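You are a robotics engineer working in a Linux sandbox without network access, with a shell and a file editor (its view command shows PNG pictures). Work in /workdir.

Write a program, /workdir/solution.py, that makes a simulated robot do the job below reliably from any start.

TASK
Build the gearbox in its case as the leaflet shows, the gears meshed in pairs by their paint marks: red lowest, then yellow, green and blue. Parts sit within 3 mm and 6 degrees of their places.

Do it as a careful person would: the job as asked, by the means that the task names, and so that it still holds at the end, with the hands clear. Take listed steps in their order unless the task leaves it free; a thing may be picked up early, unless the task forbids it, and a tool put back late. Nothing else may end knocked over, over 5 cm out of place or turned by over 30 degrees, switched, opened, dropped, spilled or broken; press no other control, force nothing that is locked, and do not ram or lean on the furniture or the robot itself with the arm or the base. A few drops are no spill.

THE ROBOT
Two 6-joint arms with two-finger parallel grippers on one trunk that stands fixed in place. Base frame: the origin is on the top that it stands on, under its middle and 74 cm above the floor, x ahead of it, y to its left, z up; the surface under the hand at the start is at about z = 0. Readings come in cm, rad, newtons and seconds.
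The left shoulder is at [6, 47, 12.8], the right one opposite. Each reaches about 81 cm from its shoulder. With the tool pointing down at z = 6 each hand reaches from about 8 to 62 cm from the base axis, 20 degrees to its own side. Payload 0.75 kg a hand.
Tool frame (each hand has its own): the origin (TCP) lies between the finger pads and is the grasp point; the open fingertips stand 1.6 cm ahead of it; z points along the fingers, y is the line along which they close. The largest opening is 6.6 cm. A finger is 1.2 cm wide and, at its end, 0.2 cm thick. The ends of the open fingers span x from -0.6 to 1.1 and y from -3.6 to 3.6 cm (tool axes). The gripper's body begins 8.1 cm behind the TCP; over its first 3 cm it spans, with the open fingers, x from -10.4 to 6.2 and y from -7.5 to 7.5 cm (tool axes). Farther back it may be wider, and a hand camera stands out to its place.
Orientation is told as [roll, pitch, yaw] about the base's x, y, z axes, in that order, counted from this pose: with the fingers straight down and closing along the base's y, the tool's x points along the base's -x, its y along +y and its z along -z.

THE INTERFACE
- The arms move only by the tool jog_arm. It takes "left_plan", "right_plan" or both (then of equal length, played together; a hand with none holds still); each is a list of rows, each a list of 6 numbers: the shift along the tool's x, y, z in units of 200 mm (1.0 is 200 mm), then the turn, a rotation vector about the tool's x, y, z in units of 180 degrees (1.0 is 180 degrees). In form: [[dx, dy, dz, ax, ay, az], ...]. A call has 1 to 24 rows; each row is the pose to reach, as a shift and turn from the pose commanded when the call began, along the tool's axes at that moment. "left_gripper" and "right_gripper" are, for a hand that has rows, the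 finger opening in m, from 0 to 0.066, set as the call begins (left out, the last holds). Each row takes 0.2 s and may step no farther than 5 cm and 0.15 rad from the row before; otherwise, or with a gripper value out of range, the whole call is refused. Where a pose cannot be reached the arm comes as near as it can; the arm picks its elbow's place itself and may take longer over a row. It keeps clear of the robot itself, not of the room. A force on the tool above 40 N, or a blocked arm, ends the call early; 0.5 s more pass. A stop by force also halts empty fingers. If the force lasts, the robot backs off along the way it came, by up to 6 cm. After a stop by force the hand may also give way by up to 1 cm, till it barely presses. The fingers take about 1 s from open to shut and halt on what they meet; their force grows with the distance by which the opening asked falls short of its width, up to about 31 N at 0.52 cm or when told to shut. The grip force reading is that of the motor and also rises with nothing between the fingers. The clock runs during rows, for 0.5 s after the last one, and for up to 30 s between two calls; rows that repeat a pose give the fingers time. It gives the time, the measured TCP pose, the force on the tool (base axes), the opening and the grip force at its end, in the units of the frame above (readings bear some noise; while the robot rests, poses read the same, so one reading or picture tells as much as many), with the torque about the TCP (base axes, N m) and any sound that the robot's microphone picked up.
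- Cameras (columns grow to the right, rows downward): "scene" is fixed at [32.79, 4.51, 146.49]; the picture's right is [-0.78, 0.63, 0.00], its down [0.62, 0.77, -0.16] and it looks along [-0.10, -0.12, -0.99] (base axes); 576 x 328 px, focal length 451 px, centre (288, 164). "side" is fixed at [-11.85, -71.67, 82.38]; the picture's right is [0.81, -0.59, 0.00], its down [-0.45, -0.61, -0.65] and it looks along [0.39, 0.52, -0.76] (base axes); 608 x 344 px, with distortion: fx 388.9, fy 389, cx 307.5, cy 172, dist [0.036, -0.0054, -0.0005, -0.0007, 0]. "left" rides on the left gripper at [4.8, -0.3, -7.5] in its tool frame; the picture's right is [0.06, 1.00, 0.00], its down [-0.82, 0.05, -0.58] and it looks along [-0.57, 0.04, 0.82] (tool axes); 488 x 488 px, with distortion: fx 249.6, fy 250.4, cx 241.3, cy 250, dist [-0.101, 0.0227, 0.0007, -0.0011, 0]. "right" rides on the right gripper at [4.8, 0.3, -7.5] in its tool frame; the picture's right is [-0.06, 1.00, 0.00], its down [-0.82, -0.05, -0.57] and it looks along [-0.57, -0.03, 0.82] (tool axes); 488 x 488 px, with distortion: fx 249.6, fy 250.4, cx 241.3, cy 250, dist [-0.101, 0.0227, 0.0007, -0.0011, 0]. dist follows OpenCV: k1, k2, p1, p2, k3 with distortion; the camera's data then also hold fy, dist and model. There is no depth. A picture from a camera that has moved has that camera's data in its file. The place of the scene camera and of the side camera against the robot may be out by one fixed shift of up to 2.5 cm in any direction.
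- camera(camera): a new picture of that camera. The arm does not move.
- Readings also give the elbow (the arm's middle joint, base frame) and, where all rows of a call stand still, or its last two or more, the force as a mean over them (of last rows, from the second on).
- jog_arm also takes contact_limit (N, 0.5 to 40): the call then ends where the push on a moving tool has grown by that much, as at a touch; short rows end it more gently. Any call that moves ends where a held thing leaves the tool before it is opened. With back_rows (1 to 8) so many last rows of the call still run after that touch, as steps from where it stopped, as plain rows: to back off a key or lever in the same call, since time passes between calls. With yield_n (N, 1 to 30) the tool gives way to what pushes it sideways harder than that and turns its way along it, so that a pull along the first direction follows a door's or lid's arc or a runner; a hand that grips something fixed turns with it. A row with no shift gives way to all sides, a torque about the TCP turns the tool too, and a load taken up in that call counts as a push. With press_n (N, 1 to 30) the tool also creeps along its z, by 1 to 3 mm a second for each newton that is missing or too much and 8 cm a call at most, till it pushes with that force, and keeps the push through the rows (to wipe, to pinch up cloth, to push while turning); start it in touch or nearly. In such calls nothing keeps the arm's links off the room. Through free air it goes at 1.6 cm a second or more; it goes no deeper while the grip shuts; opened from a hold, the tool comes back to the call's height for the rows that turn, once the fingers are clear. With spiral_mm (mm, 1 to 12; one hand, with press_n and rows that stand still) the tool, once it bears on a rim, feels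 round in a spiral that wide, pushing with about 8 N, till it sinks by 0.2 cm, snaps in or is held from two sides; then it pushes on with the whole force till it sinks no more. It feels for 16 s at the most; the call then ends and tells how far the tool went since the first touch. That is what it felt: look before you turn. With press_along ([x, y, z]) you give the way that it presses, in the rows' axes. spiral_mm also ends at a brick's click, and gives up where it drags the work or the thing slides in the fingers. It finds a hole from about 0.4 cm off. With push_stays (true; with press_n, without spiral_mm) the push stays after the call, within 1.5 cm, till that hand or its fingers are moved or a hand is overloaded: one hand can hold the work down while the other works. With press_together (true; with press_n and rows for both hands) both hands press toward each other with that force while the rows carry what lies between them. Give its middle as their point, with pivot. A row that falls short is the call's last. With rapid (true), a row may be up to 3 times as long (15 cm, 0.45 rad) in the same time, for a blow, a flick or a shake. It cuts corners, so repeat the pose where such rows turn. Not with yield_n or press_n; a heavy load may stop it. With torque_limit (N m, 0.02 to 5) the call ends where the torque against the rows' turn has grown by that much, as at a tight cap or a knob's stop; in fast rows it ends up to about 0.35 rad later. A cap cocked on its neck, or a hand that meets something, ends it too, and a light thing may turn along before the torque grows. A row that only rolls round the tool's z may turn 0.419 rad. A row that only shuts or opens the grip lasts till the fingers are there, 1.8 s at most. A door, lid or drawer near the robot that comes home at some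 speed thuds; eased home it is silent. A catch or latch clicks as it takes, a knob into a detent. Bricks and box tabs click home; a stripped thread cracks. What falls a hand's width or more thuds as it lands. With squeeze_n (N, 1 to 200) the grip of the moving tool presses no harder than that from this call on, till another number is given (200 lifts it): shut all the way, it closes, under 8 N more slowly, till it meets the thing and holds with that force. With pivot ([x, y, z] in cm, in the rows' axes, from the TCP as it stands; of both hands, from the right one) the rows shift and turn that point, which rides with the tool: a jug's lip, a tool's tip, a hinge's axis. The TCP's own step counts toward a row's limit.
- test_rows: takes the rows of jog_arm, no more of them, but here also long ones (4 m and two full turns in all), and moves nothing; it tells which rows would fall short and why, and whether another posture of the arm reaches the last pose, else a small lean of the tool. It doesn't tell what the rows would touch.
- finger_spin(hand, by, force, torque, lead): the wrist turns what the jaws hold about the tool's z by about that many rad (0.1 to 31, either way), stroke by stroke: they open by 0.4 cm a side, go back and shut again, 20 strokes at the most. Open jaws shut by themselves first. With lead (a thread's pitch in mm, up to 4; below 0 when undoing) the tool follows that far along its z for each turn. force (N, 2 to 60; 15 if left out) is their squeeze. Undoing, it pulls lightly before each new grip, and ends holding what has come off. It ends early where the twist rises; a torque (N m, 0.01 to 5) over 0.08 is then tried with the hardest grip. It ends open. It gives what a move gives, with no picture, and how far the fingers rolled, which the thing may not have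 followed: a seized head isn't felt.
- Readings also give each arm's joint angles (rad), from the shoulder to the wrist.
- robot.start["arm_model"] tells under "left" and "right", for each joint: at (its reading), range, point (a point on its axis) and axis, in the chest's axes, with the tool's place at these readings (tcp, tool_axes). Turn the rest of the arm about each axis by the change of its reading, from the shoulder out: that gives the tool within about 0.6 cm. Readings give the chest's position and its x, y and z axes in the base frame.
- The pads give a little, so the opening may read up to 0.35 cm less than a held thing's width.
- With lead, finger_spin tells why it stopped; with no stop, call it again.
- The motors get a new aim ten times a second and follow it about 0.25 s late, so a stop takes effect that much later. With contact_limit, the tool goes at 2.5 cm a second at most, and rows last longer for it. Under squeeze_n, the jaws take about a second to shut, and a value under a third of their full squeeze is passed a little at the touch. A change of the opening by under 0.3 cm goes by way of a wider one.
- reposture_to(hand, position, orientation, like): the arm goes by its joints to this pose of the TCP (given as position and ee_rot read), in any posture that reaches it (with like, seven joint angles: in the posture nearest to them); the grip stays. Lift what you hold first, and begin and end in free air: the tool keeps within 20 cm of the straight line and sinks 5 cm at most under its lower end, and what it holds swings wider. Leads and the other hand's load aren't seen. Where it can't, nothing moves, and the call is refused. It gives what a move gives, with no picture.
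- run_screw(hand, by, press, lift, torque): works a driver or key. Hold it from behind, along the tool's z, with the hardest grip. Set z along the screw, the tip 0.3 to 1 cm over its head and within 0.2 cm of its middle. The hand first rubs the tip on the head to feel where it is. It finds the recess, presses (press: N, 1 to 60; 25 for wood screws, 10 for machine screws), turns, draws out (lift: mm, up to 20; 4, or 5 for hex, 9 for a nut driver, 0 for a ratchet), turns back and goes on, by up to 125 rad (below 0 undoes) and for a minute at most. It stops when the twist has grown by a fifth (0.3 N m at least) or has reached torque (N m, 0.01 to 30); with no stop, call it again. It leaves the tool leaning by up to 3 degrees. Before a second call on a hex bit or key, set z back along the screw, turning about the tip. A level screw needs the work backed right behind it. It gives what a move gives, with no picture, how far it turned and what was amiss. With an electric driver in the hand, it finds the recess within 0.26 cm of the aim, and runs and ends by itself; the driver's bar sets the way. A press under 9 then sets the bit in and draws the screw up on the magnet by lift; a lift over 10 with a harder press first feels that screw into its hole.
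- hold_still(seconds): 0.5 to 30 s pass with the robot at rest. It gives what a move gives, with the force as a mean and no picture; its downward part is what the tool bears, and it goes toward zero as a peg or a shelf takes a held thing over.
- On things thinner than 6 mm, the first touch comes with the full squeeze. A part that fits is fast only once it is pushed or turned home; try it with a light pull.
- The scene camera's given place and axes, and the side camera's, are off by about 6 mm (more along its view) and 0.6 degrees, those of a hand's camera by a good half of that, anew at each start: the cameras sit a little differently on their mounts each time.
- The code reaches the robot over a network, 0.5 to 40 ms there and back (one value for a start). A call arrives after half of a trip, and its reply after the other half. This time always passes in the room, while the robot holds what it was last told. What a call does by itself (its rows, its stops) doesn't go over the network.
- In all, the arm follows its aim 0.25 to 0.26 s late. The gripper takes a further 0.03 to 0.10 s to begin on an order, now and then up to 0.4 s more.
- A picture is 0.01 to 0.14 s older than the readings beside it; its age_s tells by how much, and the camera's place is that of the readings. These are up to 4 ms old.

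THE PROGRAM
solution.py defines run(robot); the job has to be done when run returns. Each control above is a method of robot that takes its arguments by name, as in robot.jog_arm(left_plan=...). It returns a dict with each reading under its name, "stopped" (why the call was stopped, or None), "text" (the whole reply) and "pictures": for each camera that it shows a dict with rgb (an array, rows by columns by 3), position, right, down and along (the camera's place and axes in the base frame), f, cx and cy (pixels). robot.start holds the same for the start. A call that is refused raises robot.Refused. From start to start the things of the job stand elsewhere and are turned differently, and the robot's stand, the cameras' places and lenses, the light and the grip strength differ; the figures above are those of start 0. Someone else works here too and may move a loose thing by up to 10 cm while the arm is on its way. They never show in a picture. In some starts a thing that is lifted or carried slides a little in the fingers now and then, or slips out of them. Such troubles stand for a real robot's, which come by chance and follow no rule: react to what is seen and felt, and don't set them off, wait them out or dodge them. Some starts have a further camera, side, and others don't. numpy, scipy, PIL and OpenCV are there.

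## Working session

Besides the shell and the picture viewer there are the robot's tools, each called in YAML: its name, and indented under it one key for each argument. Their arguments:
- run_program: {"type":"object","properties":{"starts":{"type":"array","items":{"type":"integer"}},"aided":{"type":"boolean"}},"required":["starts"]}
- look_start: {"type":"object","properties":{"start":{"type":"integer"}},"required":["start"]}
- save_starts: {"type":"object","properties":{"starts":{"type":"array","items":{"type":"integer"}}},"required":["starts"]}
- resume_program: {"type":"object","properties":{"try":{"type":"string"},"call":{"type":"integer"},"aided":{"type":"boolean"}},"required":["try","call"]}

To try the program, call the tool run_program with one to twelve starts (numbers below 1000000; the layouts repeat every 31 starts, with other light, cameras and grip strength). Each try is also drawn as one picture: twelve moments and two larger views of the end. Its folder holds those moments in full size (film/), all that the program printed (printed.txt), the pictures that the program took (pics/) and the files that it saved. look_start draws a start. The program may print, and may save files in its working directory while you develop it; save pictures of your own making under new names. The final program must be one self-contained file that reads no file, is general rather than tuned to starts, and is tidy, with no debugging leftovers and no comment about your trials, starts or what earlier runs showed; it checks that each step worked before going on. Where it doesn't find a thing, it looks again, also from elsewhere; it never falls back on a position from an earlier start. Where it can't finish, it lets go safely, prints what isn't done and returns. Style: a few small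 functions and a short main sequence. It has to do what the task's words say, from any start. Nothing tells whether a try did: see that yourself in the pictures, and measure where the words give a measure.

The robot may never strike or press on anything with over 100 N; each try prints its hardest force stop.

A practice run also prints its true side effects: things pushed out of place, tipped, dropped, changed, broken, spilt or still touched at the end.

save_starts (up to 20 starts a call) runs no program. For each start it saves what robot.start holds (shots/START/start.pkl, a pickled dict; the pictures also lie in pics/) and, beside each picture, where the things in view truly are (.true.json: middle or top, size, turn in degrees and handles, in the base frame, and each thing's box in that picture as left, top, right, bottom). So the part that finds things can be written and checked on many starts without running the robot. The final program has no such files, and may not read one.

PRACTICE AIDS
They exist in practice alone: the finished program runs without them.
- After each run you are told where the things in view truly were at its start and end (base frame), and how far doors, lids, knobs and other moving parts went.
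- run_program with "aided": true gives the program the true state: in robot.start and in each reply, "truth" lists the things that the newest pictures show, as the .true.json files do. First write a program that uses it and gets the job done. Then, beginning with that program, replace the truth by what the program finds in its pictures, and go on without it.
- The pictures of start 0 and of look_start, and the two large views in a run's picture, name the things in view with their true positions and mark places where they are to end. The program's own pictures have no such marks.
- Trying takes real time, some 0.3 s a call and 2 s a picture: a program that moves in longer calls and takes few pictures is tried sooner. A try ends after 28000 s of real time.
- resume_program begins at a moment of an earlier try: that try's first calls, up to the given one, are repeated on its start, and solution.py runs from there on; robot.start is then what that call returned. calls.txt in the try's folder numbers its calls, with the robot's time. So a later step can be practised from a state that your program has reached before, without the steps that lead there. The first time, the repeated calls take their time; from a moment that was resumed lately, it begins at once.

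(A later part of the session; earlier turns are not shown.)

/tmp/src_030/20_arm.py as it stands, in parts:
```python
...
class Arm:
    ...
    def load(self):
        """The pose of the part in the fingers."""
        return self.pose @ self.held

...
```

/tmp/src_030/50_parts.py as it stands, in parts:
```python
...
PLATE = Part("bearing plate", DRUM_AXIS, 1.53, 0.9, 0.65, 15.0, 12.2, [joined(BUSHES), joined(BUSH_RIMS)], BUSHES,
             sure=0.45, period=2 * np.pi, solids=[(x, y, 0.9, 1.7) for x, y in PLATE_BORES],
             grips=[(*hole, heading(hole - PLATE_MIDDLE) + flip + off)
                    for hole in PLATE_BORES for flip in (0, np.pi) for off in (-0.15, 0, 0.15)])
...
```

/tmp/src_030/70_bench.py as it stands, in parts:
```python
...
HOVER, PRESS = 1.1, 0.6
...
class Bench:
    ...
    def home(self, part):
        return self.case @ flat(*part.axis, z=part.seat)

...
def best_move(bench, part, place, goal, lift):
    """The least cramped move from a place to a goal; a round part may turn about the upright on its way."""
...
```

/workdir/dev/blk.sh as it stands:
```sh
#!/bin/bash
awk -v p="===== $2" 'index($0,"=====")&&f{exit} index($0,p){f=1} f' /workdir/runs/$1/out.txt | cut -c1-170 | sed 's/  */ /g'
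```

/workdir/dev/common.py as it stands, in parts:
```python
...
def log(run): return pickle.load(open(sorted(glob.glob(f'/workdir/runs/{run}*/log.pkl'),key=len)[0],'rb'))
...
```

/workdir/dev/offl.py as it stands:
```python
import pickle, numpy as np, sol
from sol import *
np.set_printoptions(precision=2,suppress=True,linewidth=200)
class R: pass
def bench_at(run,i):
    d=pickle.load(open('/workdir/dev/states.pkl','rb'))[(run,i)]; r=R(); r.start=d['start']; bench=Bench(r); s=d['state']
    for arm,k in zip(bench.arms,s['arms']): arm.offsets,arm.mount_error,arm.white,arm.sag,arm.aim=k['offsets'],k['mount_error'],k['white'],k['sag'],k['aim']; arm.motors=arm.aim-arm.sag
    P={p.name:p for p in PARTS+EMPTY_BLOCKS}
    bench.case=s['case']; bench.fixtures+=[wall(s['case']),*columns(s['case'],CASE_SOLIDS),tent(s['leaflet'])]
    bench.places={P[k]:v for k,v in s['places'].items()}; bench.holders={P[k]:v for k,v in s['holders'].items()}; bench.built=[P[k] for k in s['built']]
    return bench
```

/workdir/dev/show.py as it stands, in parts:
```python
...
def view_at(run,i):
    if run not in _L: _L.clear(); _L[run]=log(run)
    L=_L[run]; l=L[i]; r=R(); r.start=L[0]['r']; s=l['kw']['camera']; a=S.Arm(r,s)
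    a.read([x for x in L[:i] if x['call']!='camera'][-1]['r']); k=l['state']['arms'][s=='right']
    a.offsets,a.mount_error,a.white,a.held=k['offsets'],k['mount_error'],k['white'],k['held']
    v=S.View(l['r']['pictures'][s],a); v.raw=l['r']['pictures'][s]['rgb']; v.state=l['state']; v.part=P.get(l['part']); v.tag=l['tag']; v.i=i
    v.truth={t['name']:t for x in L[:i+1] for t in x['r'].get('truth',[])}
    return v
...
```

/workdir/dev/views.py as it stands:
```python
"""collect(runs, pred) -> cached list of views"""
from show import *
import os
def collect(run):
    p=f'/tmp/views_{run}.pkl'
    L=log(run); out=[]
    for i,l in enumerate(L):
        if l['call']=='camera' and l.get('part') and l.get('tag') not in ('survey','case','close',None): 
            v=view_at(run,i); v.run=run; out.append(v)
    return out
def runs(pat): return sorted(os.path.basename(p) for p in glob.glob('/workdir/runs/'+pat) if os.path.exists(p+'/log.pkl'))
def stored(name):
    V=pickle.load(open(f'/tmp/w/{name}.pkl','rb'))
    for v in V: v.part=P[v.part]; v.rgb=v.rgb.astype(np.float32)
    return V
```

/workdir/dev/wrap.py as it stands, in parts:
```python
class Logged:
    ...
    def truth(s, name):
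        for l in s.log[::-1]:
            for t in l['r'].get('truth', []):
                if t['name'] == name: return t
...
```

```bash
cd /workdir/dev; ./blk.sh 030_start59 "large ball" | head -40; ./blk.sh 030_start60 "bearing plate" | head -70
```

```text
[159 252s] ===== large ball bearing T[42.9, -56.3, 0.6] tilt 0 z[0.0, 1.1]
[159 252s] plan right lean -0.1 roll -0.8 cost 1.0 home
 see hover 0.96 [-0.2 -0.04 0.04] 
[166 265s] settle 2 [ 0.03 -0.08 0.06] T[42.9, -56.3, 0.6] tilt 0 z[0.0, 1.1]
 see hover 0.92 [-0.06 -0.01 0.04] 
[169 268s] settle 1 [0.07 0.06 0.03] T[42.9, -56.3, 0.6] tilt 0 z[0.0, 1.1]
 see hover 0.91 [ 0.03 0. -0.05] 
[171 270s] closed 0.0 T[43.1, -56.5, 0.6] tilt 0 z[0.0, 1.1]
The large ball bearing: it is not in the fingers as it should be.
[173 272s] closed 0.0 T[43.1, -56.5, 0.6] tilt 0 z[0.0, 1.1]
[192 289s] find lbb at [ 42.9 -55.88 0. ] 6 0.94 [ 43.63 -56.26 -0.13] [0. 0. 1.] T[43.1, -56.5, 0.6] tilt 0 z[0.0, 1.1]
[192 289s] plan right lean -0.1 roll -0.8 cost 1.0 home
 see hover 0.95 [-0.15 0. 0.18] 
[197 297s] settle 1 [-0.02 -0.03 -0.03] T[43.1, -56.5, 0.6] tilt 0 z[0.0, 1.1]
 see hover 0.91 [-0.05 -0.02 0.03] 
[200 300s] settle 1 [0. 0.01 0.05] T[43.1, -56.5, 0.6] tilt 0 z[0.0, 1.1]
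 see hover 0.92 [-0.04 0.03 -0.05] 
[202 301s] closed 0.0 T[43.2, -56.5, 0.6] tilt 0 z[0.0, 1.1]
The large ball bearing: it is not in the fingers as it should be.
[204 304s] closed 0.0 T[43.1, -56.5, 0.6] tilt 0 z[0.0, 1.1]
[223 321s] find lbb at [ 42.94 -56.05 0. ] 6 0.95 [ 43.65 -56.25 -0.14] [0. 0. 1.] T[43.1, -56.5, 0.6] tilt 0 z[0.0, 1.1]
[223 321s] plan right lean -0.1 roll -0.8 cost 1.0 home
 see hover 0.95 [-0.16 -0.01 0.19] 
[228 329s] settle 1 [ 0. 0.03 -0.07] T[43.1, -56.5, 0.6] tilt 0 z[0.0, 1.1]
 see hover 0.92 [-0.06 0. 0. ] 
[231 332s] settle 1 [ 0.04 -0. 0.08] T[43.1, -56.5, 0.6] tilt 0 z[0.0, 1.1]
 see hover 0.91 [-0. 0. 0.] 
[233 333s] closed 0.0 T[43.6, -57.3, 0.6] tilt 0 z[0.0, 1.1]
The large ball bearing: it is not in the fingers as it should be.
[716 1173s] ===== bearing plate T[57.7, -49.4, 0.5] tilt 0 z[0.0, 0.9]
[716 1173s] plan right lean -0.2 roll 0.9 cost 1.6 home
 see hover 0.91 [-0.12 -0.12 0.22] [ 0. 0. -0.]
[722 1186s] settle 2 [-0.08 0.19 0.05] T[57.7, -49.4, 0.5] tilt 0 z[0.0, 0.9]
 see hover 0.86 [ 0.02 -0.02 -0.03] [ 0. 0. -0.]
[725 1189s] settle 1 [-0.1 -0.05 0.03] T[57.7, -49.4, 0.5] tilt 0 z[0.0, 0.9]
 see hover 0.82 [-0.03 0. -0.02] [0. 0. 0.]
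[727 1190s] closed 2.8 T[57.7, -49.4, 0.5] tilt 0 z[0.0, 0.9]
 see hover 0.52 [-0.87 -0.19 1.09] [0. 0. 0.05]
 see hover 0.74 [ 0.07 -0.14 -1.06] [ 0.08 -0.28 0.03]
 see hover 0.78 [ 0.12 -0.09 -1.25] [-0.05 -0.35 0.02]
The bearing plate: it cannot be put there as it is held.
[730 1194s] closed 2.8 T[57.4, -49.7, 1.9] tilt 20 z[-0.1, 4.0]
[736 1210s] settle 2 [0.16 0. 0.05] T[16.2, -24.3, 1.1] tilt 7 z[0.0, 2.3]
[744 1226s] sink [1.94 1.58 1.33 1.14 0.92 0.73 0.73] T[16.1, -24.0, 0.6] tilt 1 z[0.0, 1.1]
[746 1228s] plan right lean -0.1 roll 0.8 cost 1.6 home
 see hover 0.87 [0.12 0.07 0.26] [0. 0. 0.08]
[751 1234s] settle 1 [-0.02 0.01 0.04] T[16.0, -23.9, 0.5] tilt 0 z[0.0, 0.9]
 see hover 0.83 [-0. 0.01 -0.03] [0. 0. 0.]
[754 1238s] settle 1 [0.09 0.03 0.09] T[16.0, -23.9, 0.5] tilt 0 z[0.0, 0.9]
 see hover 0.81 [ 0.02 -0.03 -0.01] [ 0. 0. -0.]
[756 1239s] closed 2.8 T[16.0, -23.9, 0.5] tilt 0 z[0.0, 0.9]
 see hover 0.5 [-0.7 0.37 0.89] [-0. -0. -0.05]
 see hover 0.56 [-0.4 -0.41 -0.77] [-0.11 -0.46 -0.24]
 see hover 0.56 [-0.39 -0.41 -0.66] [-0.09 -0.49 -0.23]
The bearing plate: it cannot be put there as it is held.
[759 1243s] closed 2.8 T[16.2, -24.0, 2.9] tilt 24 z[0.6, 5.1]
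The bearing plate: it cannot be put there as it is held.
```

```bash
cd /workdir/dev; for r in ../runs/030_* ../runs/027_*; do n=$(basename $r); echo $n $(./blk.sh $n "bearing plate" | grep -E "plan|closed|see hover 0.*\] \[" | sed -n '1p;/closed/,+3p' | head -5 | sed 's/T\[.*//; s/see hover//' | awk 'NR!=3&&NR!=4' | tr '\n' ' '); done; python3 show.py 030_start60:726,729,755,758
```

```text
030_start47 [638 1050s] plan right lean -0.1 roll -1.5 cost 0.2 RELAY [651 1074s] closed 2.81 0.73 [0.13 0.01 0.04] [-0.01 -0.02 0.01]
030_start51 [729 1196s] plan right lean -0.4 roll -0.4 cost 2.6 home [741 1215s] closed 3.27 0.86 [ 0.12 0.03 -0.08] [ 0.01 -0.02 0.01]
030_start53 [641 1075s] plan right lean -0.3 roll -0.3 cost 2.9 home [652 1094s] closed 3.29 0.83 [ 0.05 -0.12 0.13] [ 0. 0. -0.]
030_start54 [648 1053s] plan right lean -0.3 roll -0.3 cost 2.7 home [659 1070s] closed 3.26 0.8 [-0.01 0. 0.01] [-0. 0.01 0.01]
030_start55 [721 1218s] plan right lean -0.4 roll -0.4 cost 2.5 home [733 1236s] closed 3.28 0.77 [ 0.19 0.09 -0.05] [ 0.01 -0.02 0.02]
030_start56
030_start58
030_start59
030_start60 [716 1173s] plan right lean -0.2 roll 0.9 cost 1.6 home [727 1190s] closed 2.8 0.78 [ 0.12 -0.09 -1.25] [-0.05 -0.35 0.02]
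030_start65 [673 1109s] plan right lean -0.4 roll -0.8 cost 0.4 RELAY [684 1128s] closed 2.77 0.52 [ 0.63 -0.01 -0.39] [-0.02 -0.04 -0.01]
030_start67 [648 1072s] plan right lean -0.3 roll -0.2 cost 2.6 home [686 1144s] closed 3.23 0.76 [-0.11 0.06 0.08] [-0. 0.01 -0.01]
030_start86 [980 1661s] plan right lean -0.4 roll -0.4 cost 2.4 home [991 1677s] closed 3.28 0.79 [ 0.23 0.01 -0.05] [-0. -0.03 0.02]
027_start34 [821 1287s] plan right lean -0.4 roll -1.0 cost 0.5 RELAY
027_start36 [728 1203s] plan right lean -0.3 roll -0.2 cost 2.6 home [741 1221s] closed 3.28 0.55 [ 0.36 0.12 -0.15] [ 0.01 -0.05 0.07]
027_start42 [654 1075s] plan right lean 0.3 roll -2.2 cost 2.7 home [665 1091s] closed 2.78 0.78 [-0.03 0.01 0.07] [-0.01 0.03 -0.01]
027_start44 [641 1059s] plan right lean -0.3 roll 0.8 cost 2.4 home [653 1080s] closed 2.74 0.78 [ 0.04 -0.04 -0.04] [ 0.03 -0.01 -0.02]
027_start46 [630 1044s] plan right lean -0.4 roll 0.2 cost 3.2 home [642 1065s] closed 3.25 0.83 [-0.08 -0.04 0.02] [-0. 0. 0.01]
027_start48 [625 1043s] plan right lean -0.3 roll -0.0 cost 2.6 home [637 1061s] closed 3.26 0.83 [ 0.18 0.14 -0.13] [ 0.02 -0.01 -0.01]
027_start49 [673 1125s] plan right lean -0.2 roll 0.6 cost 1.8 home [684 1141s] closed 2.75 0.82 [ 0.02 0.01 -0. ] [ 0.01 0. -0. ]
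027_start51 [807 1352s] plan right lean -0.4 roll -0.4 cost 2.6 home [819 1371s] closed 3.27 0.76 [ 0.15 0.02 -0.3 ] [0.01 0.06 0.04]
027_start52 [667 1086s] plan right lean -0.2 roll 0.9 cost 1.8 home [679 1103s] closed 2.75 0.79 [ 0.02 -0.06 -0.03] [ 0. -0. 0.01]
027_start53 [812 1353s] plan right lean -0.3 roll -0.3 cost 2.9 home [825 1375s] closed 3.28 0.76 [-0.04 -0.03 0.08] [-0.02 0. 0.01]
027_start54 [914 1518s] plan right lean -0.3 roll -0.3 cost 2.7 home [925 1534s] closed 3.26 0.68 [-0.06 0.05 0.01] [0.01 0. 0.01]
027_start55
```

View /workdir/pics/a.png

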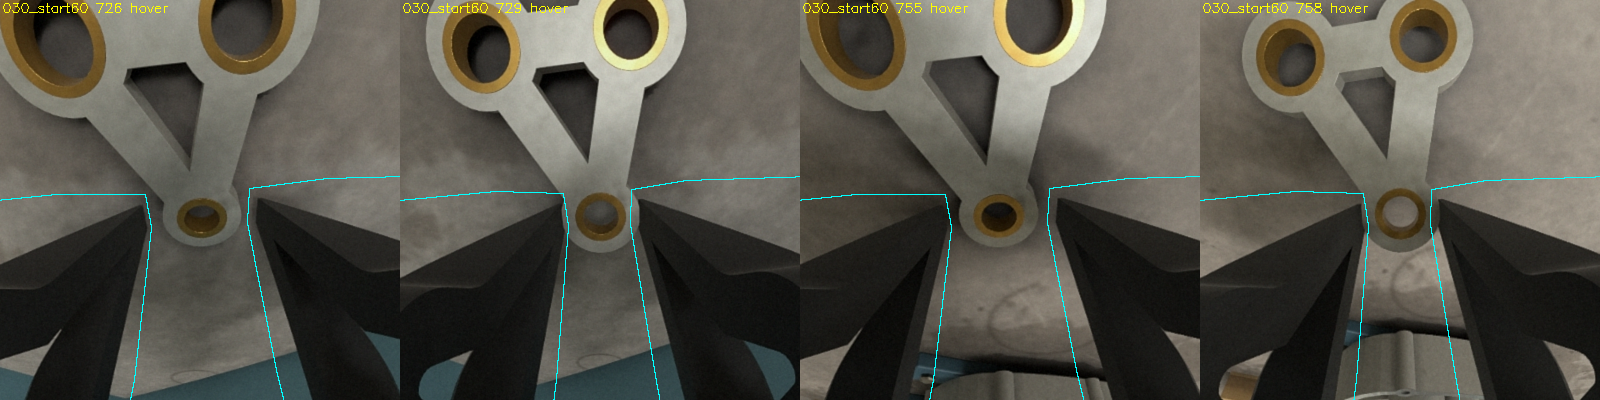

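```bash
cd /workdir/dev; cat states.py; ls ../runs | awk -F_ '{print $1}' | sort | uniq -c | tr '\n' ' '; python3 - <<'E'
import pickle
d=pickle.load(open('states.pkl','rb'))
print(len(d), sorted({k[0] for k in d}))
print(next(iter(d.values())).keys())
E
```

```text
"""states.py RUNPAT: bench states at each part's begin, by clock -> /workdir/dev/states.pkl"""
from views import *
p='/workdir/dev/states.pkl'; D=pickle.load(open(p,'rb')) if os.path.exists(p) else {}
for run in runs(sys.argv[1]+'*'):
    L=log(run); s0=dict(L[0]['r']); s0['pictures']={k:{a:b for a,b in v.items() if a!='rgb'} for k,v in s0['pictures'].items()}; out=[]
    for i,l in enumerate(L):
        if l['call']=='jog_arm': last=l['r']
        if 'begin' in l: D[(run,i)]=dict(clock=last['clock'],left=last['left_position'],right=last['right_position'],start=s0,state=l['state'],part=l['begin']); out.append(''.join(w[0] for w in l['begin'].replace('marked ','').split())+':%d'%i)
    print(run,*out)
pickle.dump(D,open(p,'wb'))
      1 003       1 004       1 005       1 006       4 007       1 008       1 009       1 010       1 011       1 012      12 013      12 014       6 015       3 016       6 017       8 018      12 019       4 020      12 021      12 022       1 023       1 024       1 025       1 026      12 027       1 028       1 029      12 030 225 ['022_start33', '022_start34', '022_start35', '022_start36', '022_start37', '022_start40', '022_start41', '022_start42', '022_start43', '022_start47', '022_start55', '022_start61', '027_start34', '027_start51', '027_start53', '027_start54', '027_start55']
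dict_keys(['clock', 'left', 'right', 'start', 'state', 'part'])
```

```bash
cd /workdir/dev; for r in 030 027 021 019; do python3 states.py $r > /tmp/st_$r.txt; done; cat /tmp/st_030.txt; cat > x26.py <<'E'
from offl import *
import offl
D=pickle.load(open('states.pkl','rb')); seen=set()
offl.pickle=type('P',(),{'load':staticmethod(lambda f:D)})
G=PLATE.grips.copy()
for (run,i),d in sorted(D.items(),reverse=True):
    lay=int(run.split('start')[1])%31
    if d['part']!='bearing plate' or lay in seen: continue
    seen.add(lay); b=bench_at(run,i); out=[]
    for k in range(3):
        PLATE.grips=G[6*k:6*k+6]
        m=best_move(b,PLATE,b.places[PLATE],b.home(PLATE),PLATE.entry-PLATE.seat+HOVER+0.2); out.append('%5.1f %s %4.1f'%(m.cost,m.arm.side[0],np.arcsin(m.grasp[2,0])))
    print(lay,run,*out,sep=' | ')
E
python3 x26.py | sort -n
```

```text
030_start47 sbb:99 lbb:132 os:170 is:200 rig:233 rog:274 yog:312 yig:351 gig:391 gog:427 bog:461 big:490 ssw:528 lsw:566 sd:600 bp:638
030_start51 sbb:99 lbb:140 os:180 is:213 rig:320 rog:361 yog:423 yig:462 gig:499 gog:535 bog:566 big:593 ssw:627 lsw:663 sd:697 bp:729
030_start53 sbb:99 lbb:136 os:174 is:209 rig:243 rog:279 yog:319 yig:354 gig:393 gog:430 bog:464 big:497 ssw:530 lsw:566 sd:604 bp:641
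030_start54 sbb:99 lbb:133 os:169 is:204 rig:238 rog:277 yog:342 yig:376 gig:413 gog:446 bog:480 big:511 ssw:545 lsw:582 sd:616 bp:648
030_start55 sbb:120 lbb:155 os:195 is:228 rig:260 rog:298 yog:340 yig:377 gig:421 gog:457 bog:493 big:521 ssw:558 lsw:597 sd:634 bp:721
030_start56 sbb:99 lbb:135 os:199 is:230 rig:263 rog:337 yog:376 yig:410 gig:449 gog:732
030_start58 sbb:99 lbb:132 os:198 is:232
030_start59 sbb:99 lbb:159
030_start60 sbb:99 lbb:134 os:237 is:272 rig:310 rog:359 yog:400 yig:435 gig:471 gog:506 bog:542 big:574 ssw:608 lsw:648 sd:685 bp:716
030_start65 sbb:118 lbb:174 os:209 is:248 rig:282 rog:318 yog:364 yig:400 gig:437 gog:471 bog:503 big:537 ssw:569 lsw:604 sd:639 bp:673
030_start67 sbb:125 lbb:158 os:195 is:226 rig:260 rog:298 yog:337 yig:371 gig:409 gog:444 bog:477 big:511 ssw:544 lsw:578 sd:616 bp:648
030_start86 sbb:121 lbb:156 os:193 is:225 rig:258 rog:296 yog:335 yig:369 gig:407 gog:440 bog:472 big:502 ssw:535 lsw:571 sd:604 bp:980
0 | 021_start31 |   1.6 r -0.1 |   2.2 r  0.1 |   2.6 r -0.3
1 | 019_start32 |   6.9 r  0.6 |  20.4 r -0.8 |   3.2 r -0.4
2 | 022_start33 |   4.0 r -0.5 |   5.7 r -0.5 |   2.9 r -0.3
3 | 030_start65 |   inf l -0.9 |   inf l -0.9 |   inf l -0.9
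4 | 022_start35 |   1.8 r -0.1 |   2.4 r -0.0 |   2.8 r -0.3
5 | 030_start67 |   6.7 r -0.7 |  11.1 r -0.8 |   2.6 r -0.3
6 | 022_start37 |   inf l -0.9 |   inf l -0.9 |   4.3 r -0.7
7 | 019_start38 |   6.6 r  0.6 |  20.0 r -0.8 |   2.7 r -0.4
8 | 021_start39 |   4.4 r -0.6 |   inf l -0.9 |   inf l -0.9
9 | 022_start40 |   1.5 r -0.1 |   2.3 r -0.0 |   2.5 r -0.3
10 | 022_start41 |   2.9 r -0.4 |   4.3 r  0.4 |   2.6 r -0.3
11 | 027_start42 |   2.7 r  0.3 |   3.3 r -0.3 |   4.0 r -0.0
12 | 022_start43 |   4.9 r -0.6 |   inf l -0.9 |   2.9 r -0.3
13 | 027_start44 |   2.4 r -0.3 |   3.5 r  0.2 |   3.2 r -0.3
14 | 021_start45 |   1.7 r -0.1 |   2.4 r -0.1 |   2.6 r -0.2
15 | 027_start46 |   5.9 r -0.8 |   inf l -0.9 |   3.2 r -0.4
16 | 030_start47 |   inf l -0.9 |   inf l -0.9 |   inf l -0.9
17 | 027_start48 |   2.6 r -0.4 |   3.4 r -0.4 |   2.6 r -0.3
18 | 027_start49 |   1.8 r -0.2 |   2.5 r -0.1 |   2.4 r -0.2
19 | 019_start50 |   3.4 r -0.3 |   3.7 r  0.3 |   2.7 r -0.2
20 | 030_start51 |   4.4 r -0.6 |  11.3 r -0.8 |   2.6 r -0.4
21 | 027_start52 |   1.8 r -0.2 |   2.5 r -0.1 |   2.4 r -0.2
22 | 030_start53 |   5.2 r  0.5 |   inf l -0.9 |   2.9 r -0.3
23 | 030_start54 |   4.6 r -0.6 |  11.4 r -0.8 |   2.7 r -0.3
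24 | 030_start86 |   4.4 r -0.6 |   inf l -0.9 |   2.4 r -0.4
26 | 021_start57 |   inf l -0.9 |   inf l -0.9 |   3.1 r  0.4
29 | 030_start60 |   1.6 r -0.2 |   2.3 r -0.0 |   2.3 r -0.2
30 | 022_start61 |   1.8 r -0.2 |   2.6 r -0.0 |   2.6 r -0.3
```

```bash
cd /workdir/dev; ./blk.sh 030_start58 "input shaft" | grep -v "see" | cut -c1-150 | head -50; ./blk.sh 030_start86 "selector" | grep -v "see" | cut -c1-170| head -50
```

```text
[232 346s] ===== input shaft T[41.9, 7.8, 7.0] tilt 0 z[0.4, 13.6]
[232 346s] plan left lean -0.6 roll 0.1 cost 0.8 home
[239 359s] settle 2 [ 0.06 -0.02 0.1 ] T[41.9, 7.8, 7.0] tilt 0 z[0.4, 13.6]
[242 362s] settle 1 [-0.04 -0.01 -0.01] T[41.9, 7.8, 7.0] tilt 0 z[0.4, 13.6]
[244 364s] closed 1.42 T[41.8, 7.7, 7.0] tilt 0 z[0.4, 13.6]
[254 378s] settle 3 [ 0.02 0.05 -0.34] T[32.3, -13.1, 12.4] tilt 1 z[5.8, 19.1]
[261 391s] sink [4.08 3.65 3.65 3.64 3.51 3.51] T[32.5, -13.2, 11.8] tilt 2 z[5.2, 18.4]
[270 399s] settle 2 [-0.05 0.02 -0.17] T[32.0, -12.9, 12.6] tilt 2 z[6.0, 19.2]
[371 614s] sink [4.93 4.13 5.32 4.91 5.2 5.36 4.76 4.86 4.2 4.59 4.57 3.73 4.37 4.59 3.74 4.22 3.61 4.59 4.38 4.68 4.35 4.64 4.43 4.8 4.7 4.06 4.45 4.
 3.93 4.05 3.49 4.24 4.02 4.21 4.32 3.58 3.84 3.52 3.79 3.93 3.84 3.5 3.94 3.41 3.96 3.96 3.56 4.18 4.16 3.78 3.88 3.88 3.85 3.53 3.76 3.99 3.57 3.71 
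 4.21 3.39 4.46 3.95 4.21 3.68 4.02 3.94 4.04 3.49 3.95 3.77 4.11 4.04 3.77 4.1 4.08 3.76 3.96 3.89 3.89 3.86] T[32.0, -13.0, 11.9] tilt 3 z[5.3, 18.6
The input shaft: it cannot be put there as it is held.
[374 615s] closed 1.42 T[32.0, -13.0, 14.1] tilt 4 z[7.4, 20.7]
[379 625s] settle 2 [0.02 0. 0.38] T[17.6, -2.6, 8.0] tilt 2 z[1.4, 14.7]
[385 636s] sink [2.11 1.65 1.34 1.08 1.08] T[17.7, -2.6, 6.6] tilt 2 z[0.0, 13.3]
[387 639s] plan right lean -0.0 roll -0.3 cost 0.1 home
[393 652s] settle 1 [0.14 0.16 0. ] T[17.9, -2.8, 6.6] tilt 0 z[0.0, 13.2]
[397 658s] settle 2 [ 0.08 0.02 -0.03] T[17.9, -2.8, 6.6] tilt 0 z[0.0, 13.2]
The input shaft: it is no longer where it was.
[418 677s] find is at [18.43 -2.29 0. ] 6 0.42 [41.8 16.69 0.4 ] [0. 0. 1.] T[17.9, -2.8, 6.6] tilt 0 z[0.0, 13.2]
[436 691s] find is at [ 33.1 -15.22 4. ] 6 0.53 [ 43.67 -27.85 0.4 ] [0. 0. 1.] T[17.9, -2.8, 6.6] tilt 0 z[0.0, 13.2]
[515 798s] find is at [57.5 58.75 2. ] 6 0.00 T[17.9, -2.8, 6.6] tilt 0 z[0.0, 13.2]
[533 812s] find is at [23.75 58.75 2. ] 6 0.00 T[17.9, -2.8, 6.6] tilt 0 z[0.0, 13.2]
[551 826s] find is at [32. 54.25 2. ] 6 0.00 T[17.9, -2.8, 6.6] tilt 0 z[0.0, 13.2]
[570 842s] find is at [ 44. -11. 2.] 6 0.49 [41.89 8.11 0.4 ] [0. 0. 1.] T[17.9, -2.8, 6.6] tilt 0 z[0.0, 13.2]
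[570 842s] stock; off: [('is', None)]
[588 854s] find is at [ 41.77 -13.16 0. ] 6 0.50 [ 43.62 -28.11 0.4 ] [0. 0. 1.] T[17.9, -2.8, 6.6] tilt 0 z[0.0, 13.2]
[606 867s] find is at [ 33.1 -15.22 4. ] 6 0.45 [41.8 7.76 0.4 ] [0. 0. 1.] T[17.9, -2.8, 6.6] tilt 0 z[0.0, 13.2]
[684 968s] find is at [ 43.25 -18.5 2. ] 6 0.54 [ 43.97 -28.03 0.4 ] [0. 0. 1.] T[17.9, -2.8, 6.6] tilt 0 z[0.0, 13.2]
[702 982s] find is at [ 34.25 -26.75 2. ] 6 0.56 [ 43.5 -27.93 0.4 ] [0. 0. 1.] T[17.9, -2.8, 6.6] tilt 0 z[0.0, 13.2]
[721 998s] find is at [21.5 60.25 2. ] 6 0.00 T[17.9, -2.8, 6.6] tilt 0 z[0.0, 13.2]
[739 1012s] find is at [32. 55. 2.] 6 0.00 T[17.9, -2.8, 6.6] tilt 0 z[0.0, 13.2]
[739 1012s] stock; off: [('is', None)]
Stopped, as the input shaft could not be fitted. Not built in: input shaft, red marked input gear, red marked output gear, yellow marked output gear, 
[604 980s] ===== selector drum T[67.2, 29.2, 1.9] tilt 90 z[-0.4, 4.1]
[604 980s] plan left lean 0.9 roll -1.6 cost 6.4 home
[610 992s] settle 1 [-0.08 0.03 0.31] T[67.2, 29.2, 1.9] tilt 90 z[-0.4, 4.1]
[613 996s] settle 1 [ 0.06 -0. 0.12] T[67.2, 29.2, 1.9] tilt 90 z[-0.4, 4.1]
[615 998s] closed 3.7 T[67.2, 29.2, 1.9] tilt 90 z[-0.4, 4.1]
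[623 1019s] settle 2 [0.03 0. 0.07] T[47.3, 0.2, 11.0] tilt 174 z[5.7, 16.3]
[636 1045s] sink [2.22 2.15 1.74 1.49 1.48 1.49 1.49 0.44 0.48 0.44 0.43 0.47] T[47.3, -0.3, 8.9] tilt 162 z[3.3, 14.4]
[644 1059s] settle 2 [ 0.05 -0.03 0.1 ] T[47.2, 0.5, 11.2] tilt 174 z[5.9, 16.6]
[654 1079s] sink [2.35 2.33 1.99 1.69 1.38 1.35 1.34 1.35 1.36] T[47.1, 0.4, 9.8] tilt 173 z[4.5, 15.2]
[664 1097s] settle 4 [ 0.03 -0.06 0.07] T[47.3, 0.2, 11.2] tilt 174 z[5.9, 16.5]
[675 1119s] sink [2.47 2.24 2.06 1.84 1.58 1.35 1.36 1.37 1.37 1.36] T[47.2, 0.3, 9.8] tilt 174 z[4.5, 15.1]
[682 1131s] settle 1 [ 0.05 0.04 -0.01] T[47.4, 0.7, 11.1] tilt 174 z[5.8, 16.4]
[693 1153s] sink [2.08 2.34 2.2 1.36 1.64 1.34 1.34 1.35 1.37 1.38] T[47.3, 0.6, 9.8] tilt 174 z[4.5, 15.1]
[700 1165s] settle 1 [0.07 0.06 0.07] T[47.1, 0.5, 11.2] tilt 175 z[5.8, 16.5]
[709 1183s] sink [2.19 2.08 1.99 1.39 1.4 1.39 1.4 1.39] T[47.1, 0.5, 9.8] tilt 174 z[4.5, 15.1]
[716 1194s] settle 1 [ 0. 0. -0.23] T[47.4, 0.4, 10.9] tilt 175 z[5.6, 16.2]
[728 1218s] sink [2.39 2.22 1.92 2.02 1.33 1.68 1.33 1.33 1.32 1.32 1.33] T[47.5, 0.4, 9.8] tilt 175 z[4.5, 15.1]
[735 1230s] settle 1 [-0.09 0.05 -0.12] T[47.1, 0.8, 11.0] tilt 176 z[5.7, 16.3]
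[749 1258s] sink [2.59 2.55 1.34 2.14 1.36 1.93 1.34 1.56 1.33 1.42 1.32 1.32 1.33] T[47.2, 1.0, 9.9] tilt 176 z[4.6, 15.2]
The selector drum: it does not go home.
[753 1264s] closed 3.7 T[47.1, 1.0, 11.2] tilt 176 z[5.9, 16.4]
[760 1280s] settle 3 [-0.03 0.03 0.05] T[23.7, 7.2, 6.5] tilt 175 z[1.2, 11.8]
[766 1292s] sink [1.76 1.37 1.03 0.82 0.79] T[23.8, 7.0, 5.1] tilt 175 z[-0.2, 10.4]
[768 1294s] plan left lean -0.4 roll -0.8 cost 4.0 home
The selector drum: it is no longer where it was.
[792 1318s] find sd at [23.89 7.64 0. ] 6 0.43 [21.86 6.04 1.9 ] [0.59 0.81 0. ] T[26.3, 12.4, 1.9] tilt 90 z[-0.8, 4.6]
[810 1346s] find sd at [43.46 0.33 4. ] 6 0.25 [37.37 -7.39 1.9 ] [0.74 0.67 0. ] T[26.3, 12.4, 1.9] tilt 90 z[-0.8, 4.6]
[888 1480s] find sd at [25.25 10.75 2. ] 6 0.71 [23.6 8.05 1.9 ] [0.57 0.82 0. ] T[26.3, 12.4, 1.9] tilt 90 z[-0.8, 4.6]
[895 1508s] drum [29.58 16.67 1.9 ] [-0.57 -0.82 -0. ] T[26.3, 12.4, 1.9] tilt 90 z[-0.8, 4.6]
[895 1508s] stock; off: [('sd', array([29.58, 16.67, 1.9 ]))]
[895 1508s] plan left lean 0.8 roll -1.7 cost 5.4 home
[901 1518s] settle 2 [-0.13 -0. -0.05] T[26.3, 12.4, 1.9] tilt 90 z[-0.8, 4.6]
[904 1521s] settle 1 [ 0. -0. -0.06] T[26.3, 12.4, 1.9] tilt 90 z[-0.8, 4.6]
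[906 1523s] closed 3.72 T[26.3, 12.4, 1.9] tilt 90 z[-0.8, 4.6]
[915 1545s] settle 3 [-0.03 0.06 -0.04] T[47.4, 0.6, 10.9] tilt 3 z[5.7, 16.1]
[924 1564s] sink [2.38 2.1 2.1 1.52 1.52 1.52 1.51 1.51] T[47.4, 0.5, 9.8] tilt 4 z[4.5, 15.0]
[931 1574s] settle 1 [-0.06 -0.06 0.11] T[47.3, 0.6, 11.0] tilt 3 z[5.8, 16.2]
[942 1596s] sink [2.49 2.46 2.25 2. 1.8 1.6 1.53 1.55 1.56 1.56] T[47.4, 0.6, 9.8] tilt 3 z[4.6, 15.0]
[949 1606s] settle 1 [-0.07 -0.05 -0.14] T[47.3, 0.4, 10.8] tilt 3 z[5.6, 16.0]
[960 1629s] sink [2.05 2.14 2.06 1.52 1.67 1.51 1.52 1.51 1.51 1.55] T[47.2, 0.5, 9.8] tilt 3 z[4.6, 15.0]
[967 1640s] settle 1 [-0.03 -0.04 0.39] T[47.5, 0.8, 11.3] tilt 3 z[6.1, 16.5]
[976 1657s] sink [ 2.65 2.03 2.09 1.64 1.21 0.2 -0.01 -0.03] T[47.7, 0.9, 8.2] tilt 2 z[3.1, 13.4]
[980 1661s] DONE sd T[47.6, 0.8, 8.2] tilt 0 z[3.1, 13.3]
```

```bash
cd /workdir/dev; cat x25.py x19.py; python3 x25.py 030 2>&1 | tail -40
```

```text
from x19 import *
res=[]
for run in runs('022*')+runs('027*')+runs('030*'):
    seq={}
    try:
      for i,s,part,bel,tru,tilt,f,A in rows(run):
        if part in S.SHAFTS or part is S.DRUM:
            q=seq.setdefault(part.name,[[]])
            if q[-1] and i>q[-1][-1][0]+1: q.append([])
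            q[-1].append((i,bel,tru,tilt,A.joints[2],np.arcsin(A.pose[2,0]),f))
    except Exception as e: print(run,e)
    for k,q in seq.items():
        a=q[0]; res.append((k[0],run,a[len(a)//2][4],a[0][5],len(a),a[-1][2][2]<0.5,a))
pickle.dump(res,open('/tmp/w/tall.pkl','wb'))
for kind in('io','s'):
    print(kind,' '.join(f"{e:.2f}/{l:.1f}/{n}{'' if ok else '!!'+run[1:3]+'_'+run[-2:]}" for k,run,e,l,n,ok,a in sorted(res,key=lambda r:r[2]) if k in kind))
"""x19.py RUN a b: per stir, believed & true centre of held part vs home (case axes), lag, force"""
from views import *
np.set_printoptions(precision=2,suppress=True,linewidth=200)
def rows(run,a=0,b=10**9,only=None):
    L=log(run); T={}; r=R(); r.start=L[0]['r']; arms={s:S.Arm(r,s) for s in('left','right')}; part=None
    end={t['name']:t for l in L for t in l['r'].get('truth',[])}
    bb=np.array(end['small ball bearing']['centre']); c=np.round([bb[0],bb[1]-2.2,0])
    for i,l in enumerate(L[:b]):
        T.update({t['name']:t for t in l['r'].get('truth',[])})
        if 'begin' in l: part=P[l['begin']]
        if i<a or not part or l['call']!='jog_arm' or (only and only not in part.name): continue
        s='left' if 'left_plan' in l['kw'] else 'right'; w=T[part.name]
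        hh={'gear':1.7,'washer':0.2}.get(part.name.split()[-1],part.height)/2
        if len(l['kw'][s+'_plan'])!=8 or np.hypot(*(np.array(w['centre'])-c)[:2]-part.axis)>1.5: continue
        st=next((x['state'] for x in L[i:] if 'state' in x),None)
        if st is None: break
        k=st['arms'][s=='right']; A=arms[s]; A.offsets=k['offsets']; A.held=prev if 0 else k['held']; A.read(l['r'])
        home=np.r_[part.axis,part.seat+hh]
        yield i,s,part,S.apply(S.inv(st['case'])@A.load,hh*S.Z)-home,np.array(w['centre'])-c-home,w['tilt'],np.array(l['r'][s+'_wrist_force']),A
if __name__=='__main__':
    for i,s,part,bel,tru,tilt,f,A in rows(sys.argv[1],int(sys.argv[2]),int(sys.argv[3])): print(i,bel,tru,tilt,f,A.load[:2,2])
io 0.73/-0.6/9!!30_58 0.85/-0.3/10 0.85/-0.3/9!!22_37 0.88/-0.3/12 0.88/-0.3/10 0.89/-0.3/17!!30_51 0.90/-0.6/14 0.91/-0.6/15 0.92/-0.3/10 0.92/-0.6/14 0.92/-0.3/10 0.93/-0.3/11 0.93/-0.3/9 0.94/-0.3/9 0.95/-0.3/12 0.96/-0.3/10 0.97/-0.3/9 0.97/-0.3/14 0.97/-0.3/12 0.98/-0.3/11 0.98/-0.3/11 0.98/-0.3/12 1.00/-0.4/13 1.00/-0.3/14 1.01/-0.4/10 1.02/-0.3/11 1.02/-0.3/11 1.02/-0.5/14 1.03/-0.4/10 1.04/-0.4/10 1.04/-0.4/11 1.05/-0.1/11 1.06/-0.4/11 1.06/-0.4/10 1.07/-0.2/13 1.08/-0.3/10 1.11/-0.2/14 1.11/-0.3/11 1.11/-0.4/11 1.14/-0.4/9!!27_54 1.16/-0.1/11 1.17/-0.1/13 1.18/-0.1/12 1.19/-0.2/13 1.20/-0.2/12 1.20/-0.2/12 1.21/-0.2/11 1.22/-0.2/11 1.22/-0.2/14 1.22/-0.1/11 1.23/-0.2/10 1.24/-0.2/10 1.24/-0.2/11 1.25/-0.2/11 1.26/-0.2/9 1.26/-0.1/10 1.28/-0.2/9 1.29/-0.2/9!!22_37 1.31/-0.2/14 1.32/-0.1/12 1.33/-0.1/12 1.35/-0.1/13 1.45/-0.1/12 1.71/-0.1/12
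s 0.58/-0.5/1!!27_53 0.62/-0.4/11!!27_51 0.68/0.7/15 0.70/0.5/44 0.70/-0.5/13 0.70/0.5/10 0.75/-0.1/12 0.76/0.8/9 0.76/0.0/15 0.77/-0.3/10 0.78/-0.5/9!!27_54 0.78/-0.1/10 0.78/0.9/12 0.79/-0.6/12!!22_35 0.80/-0.5/10 0.80/0.8/13 0.83/0.9/12 0.83/-0.1/10 0.84/1.0/1!!27_55 0.84/-0.1/10 0.85/0.0/12 0.85/0.1/11 0.85/-0.5/11 0.86/0.0/11 0.90/1.0/14!!30_86 1.08/-0.3/9 1.08/-0.3/10 1.14/0.1/9
```

```bash
cd /workdir/dev; for s in 55 67 86; do grep -E "see ends|\] drum" ../runs/030_start$s/out.txt | cut -c1-170; echo; done; python3 - <<'E'
from views import *
for run in ['030_start86','030_start55','030_start67']:
    L=log(run); print(run,[i for i,l in enumerate(L) if l.get('tag')=='ends'])
E
./blk.sh 030_start86 "selector" | head -30 | cut -c1-140; cat show.py
```

```text
      see ends 0.66 [-0.02 -0.06  0.  ] 
      see ends 0.54 [-0.19 -0.    0.  ] 
[120 194s] drum [62.21 31.12  1.9 ] [ 0.97 -0.26  0.  ] T[67.2, 29.2, 1.9] tilt 90 z[-0.4, 4.1]
      see ends 0.75 [-0.1  -0.19  0.  ] 
      see ends 0.82 [ 0.17 -0.   -0.  ] 
      see ends 0.74 [-0.06 -0.05 -0.  ] 
      see ends 0.85 [-0.15  0.    0.  ] 
[686 1150s] drum [24.69 17.13  1.9 ] [0.42 0.91 0.  ] T[26.7, 21.6, 1.9] tilt 90 z[-0.4, 4.1]

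      see ends 0.77 [-0.11  0.01 -0.  ] 
      see ends 0.77 [ 0.16 -0.   -0.  ] 
      see ends 0.64 [-0.13 -0.   -0.  ] 
      see ends 0.6 [-0.15  0.    0.  ] 
[125 204s] drum [48.52 41.92  1.9 ] [0.1  0.99 0.  ] T[49.4, 46.8, 1.9] tilt 90 z[-0.8, 4.5]

      see ends 0.59 [ 0.04 -0.1   0.  ] 
      see ends 0.39 [0.3 0.  0. ] 
[121 193s] drum [72.37 28.3   1.9 ] [-0.96  0.27 -0.  ] T[67.2, 29.2, 1.9] tilt 90 z[-0.4, 4.1]
      see ends 0.7 [-0.02 -0.26  0.  ] 
      see ends 0.66 [-0.17  0.   -0.  ] 
      see ends 0.81 [-0.02 -0.11  0.  ] 
      see ends 0.73 [0.18 0.   0.  ] 
[895 1508s] drum [29.58 16.67  1.9 ] [-0.57 -0.82 -0.  ] T[26.3, 12.4, 1.9] tilt 90 z[-0.8, 4.6]

030_start86 [121, 891, 895]
030_start55 [120, 682, 686]
030_start67 [121, 125]
[604 980s] ===== selector drum T[67.2, 29.2, 1.9] tilt 90 z[-0.4, 4.1]
[604 980s] plan left lean 0.9 roll -1.6 cost 6.4 home
 see hover 0.57 [ 0.23 0.13 -0.15] [-0.8 0. -0. ]
[610 992s] settle 1 [-0.08 0.03 0.31] T[67.2, 29.2, 1.9] tilt 90 z[-0.4, 4.1]
 see hover 0.53 [-0.14 -0.01 0.09] [-0.74 0. 0. ]
[613 996s] settle 1 [ 0.06 -0. 0.12] T[67.2, 29.2, 1.9] tilt 90 z[-0.4, 4.1]
 see hover 0.58 [ 0. -0.07 0.04] [-0.64 -0. 0. ]
[615 998s] closed 3.7 T[67.2, 29.2, 1.9] tilt 90 z[-0.4, 4.1]
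 see hover 0.58 [-0.34 -0.04 0.09] [-0.62 0. 0.02]
 see hover 0.67 [-0.33 -0.06 0.17] [-0.06 -0.12 0.01]
 see hover 0.67 [-0.39 -0.06 0.2 ] [-0.05 -0.12 0.01]
 see fit 0.65 [-0.04 -0.02 -0.08] [ 0.01 -0.01 -0.67]
 see fit 0.65 [-0.07 -0.01 -0.12] [ 0. 0.01 -0.11]
 see fit 0.65 [-0.1 -0.01 -0.15] [-0.02 0.05 0.54]
[623 1019s] settle 2 [0.03 0. 0.07] T[47.3, 0.2, 11.0] tilt 174 z[5.7, 16.3]
[636 1045s] sink [2.22 2.15 1.74 1.49 1.48 1.49 1.49 0.44 0.48 0.44 0.43 0.47] T[47.3, -0.3, 8.9] tilt 162 z[3.3, 14.4]
 see fit 0.45 [ 0.42 -0.08 0.34] [0.02 0.01 0.64]
 see fit 0.67 [ 0.09 -0.02 -0.19] [-0.02 0.21 0.31]
 see fit 0.67 [ 0.11 -0.02 -0.18] [-0.02 0.21 0.3 ]
 see fit 0.66 [-0.03 0.02 -0.03] [0.13 0.03 0.59]
 see fit 0.66 [-0.02 0. -0.03] [-0.07 0. -0.32]
 see fit 0.67 [-0.02 -0.01 -0.01] [-0.19 -0.05 -0.88]
 see fit 0.7 [-0.01 0.01 -0.01] [-0. 0. -0.08]
 see fit 0.71 [-0.02 0.01 -0.02] [ 0.01 -0.01 0.49]
 see fit 0.71 [-0.01 0.01 0.01] [ 0.01 -0.01 0.51]
[644 1059s] settle 2 [ 0.05 -0.03 0.1 ] T[47.2, 0.5, 11.2] tilt 174 z[5.9, 16.6]
[654 1079s] sink [2.35 2.33 1.99 1.69 1.38 1.35 1.34 1.35 1.36] T[47.1, 0.4, 9.8] tilt 173 z[4.5, 15.2]
 see fit 0.7 [-0.07 0.01 -0.05] [0.03 0.01 1.27]
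 see fit 0.7 [-0.01 -0.01 0.07] [ 0.04 -0.02 1.01]
 see fit 0.71 [-0.07 -0.01 -0.01] [-0.01 0.01 -1.79]
"""show.py RUN:i ... : raw pictures with the finger mask outline and the model's points."""
from common import *; import sol as S, sys
class R: pass
P={p.name:p for p in S.PARTS}
_L={}
def view_at(run,i):
    if run not in _L: _L.clear(); _L[run]=log(run)
    L=_L[run]; l=L[i]; r=R(); r.start=L[0]['r']; s=l['kw']['camera']; a=S.Arm(r,s)
    a.read([x for x in L[:i] if x['call']!='camera'][-1]['r']); k=l['state']['arms'][s=='right']
    a.offsets,a.mount_error,a.white,a.held=k['offsets'],k['mount_error'],k['white'],k['held']
    v=S.View(l['r']['pictures'][s],a); v.raw=l['r']['pictures'][s]['rgb']; v.state=l['state']; v.part=P.get(l['part']); v.tag=l['tag']; v.i=i
    v.truth={t['name']:t for x in L[:i+1] for t in x['r'].get('truth',[])}
    return v
def draw(v,pts=None,sc=1,box=(44,0,400)):
    im=v.raw.copy(); m=np.isnan(v.rgb[...,0]).astype(np.uint8); im[(cv2.dilate(m,np.ones((3,3)))-m)>0]=(0,255,255)
    x,y,w=box; im=cv2.resize(im[y:y+w,x:x+w],None,fx=sc,fy=sc,interpolation=cv2.INTER_CUBIC)
    if pts is not None:
        for u in (v.project(pts)-[x,y]+.5)*sc-.5: cv2.circle(im,tuple(np.round(u).astype(int).tolist()),1,(0,255,0),-1)
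    return im
if __name__=='__main__':
    ims=[];lab=[]
    for a in sys.argv[1:]:
        run,ii=a.split(':')
        for i in ii.split(','):
            v=view_at(run,int(i)); ims.append(draw(v)); lab.append(f'{run} {i} {v.tag}')
    mont(ims,min(4,len(ims)),labels=lab)
```

```bash
cd /workdir/dev; python3 show.py 030_start86:121,891,895,617,620,908,911 030_start55:120
```

```text
(no output)
```

View /workdir/pics/a.png

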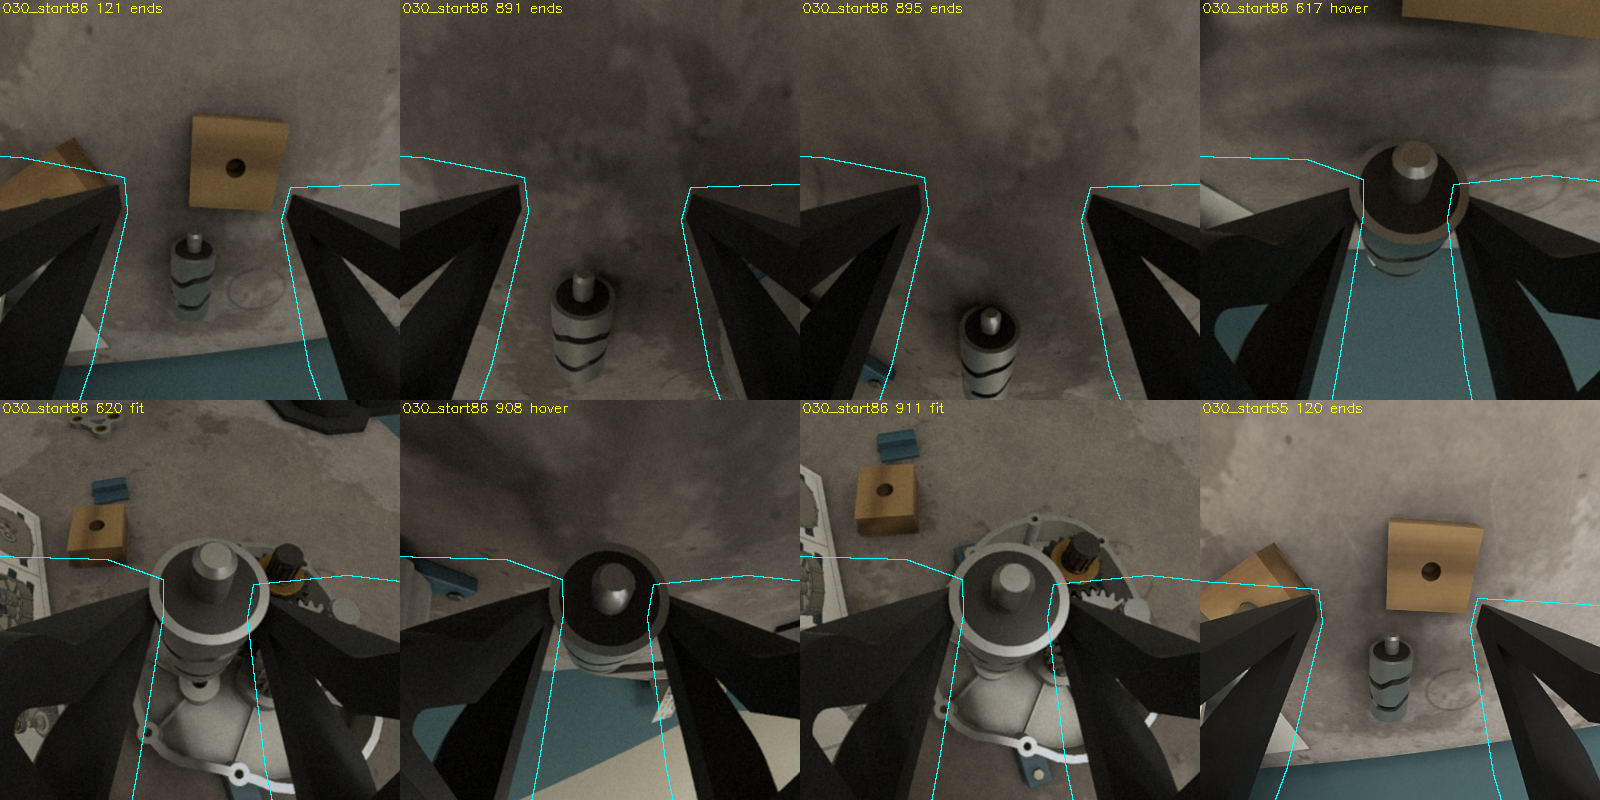

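```bash
cd /workdir/dev; cat views.py; cat > x27.py <<'E'
"""drum/shaft 'fit' views -> cache"""
from views import *
out=[]
for run in runs('022*')+runs('027*')+runs('030*'):
    L=log(run)
    end={t['name']:t for l in L for t in l['r'].get('truth',[])}
    bb=np.array(end['small ball bearing']['centre']); c=np.round([bb[0],bb[1]-2.2,0])
    for i,l in enumerate(L):
        if l.get('tag') in('fit','plumb') and l['part'] in('selector drum','input shaft','output shaft'):
            v=view_at(run,i); v.run=run; v.c=c; v.arm.robot=None
            st=next((x['state'] for x in L[i+1:] if 'state' in x),None)
            if st is None: continue
            v.held=st['arms'][v.arm.side=='right']['held']; v.part=v.part.name; out.append(v)
pickle.dump(out,open('/tmp/w/tallviews.pkl','wb')); print(len(out)); print(out[-1].truth['selector drum'])
E
python3 x27.py
```

```text
"""collect(runs, pred) -> cached list of views"""
from show import *
import os
def collect(run):
    p=f'/tmp/views_{run}.pkl'
    L=log(run); out=[]
    for i,l in enumerate(L):
        if l['call']=='camera' and l.get('part') and l.get('tag') not in ('survey','case','close',None): 
            v=view_at(run,i); v.run=run; out.append(v)
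    return out
def runs(pat): return sorted(os.path.basename(p) for p in glob.glob('/workdir/runs/'+pat) if os.path.exists(p+'/log.pkl'))
def stored(name):
    V=pickle.load(open(f'/tmp/w/{name}.pkl','rb'))
    for v in V: v.part=P[v.part]; v.rgb=v.rgb.astype(np.float32)
    return V
272
{'name': 'selector drum', 'centre': [47.7, 0.9, 8.2], 'size': [3.8, 3.8, 10.2], 'yaw': -71.0, 'tilt': 2, 'foot_top_z': [3.1, 13.4]}
```

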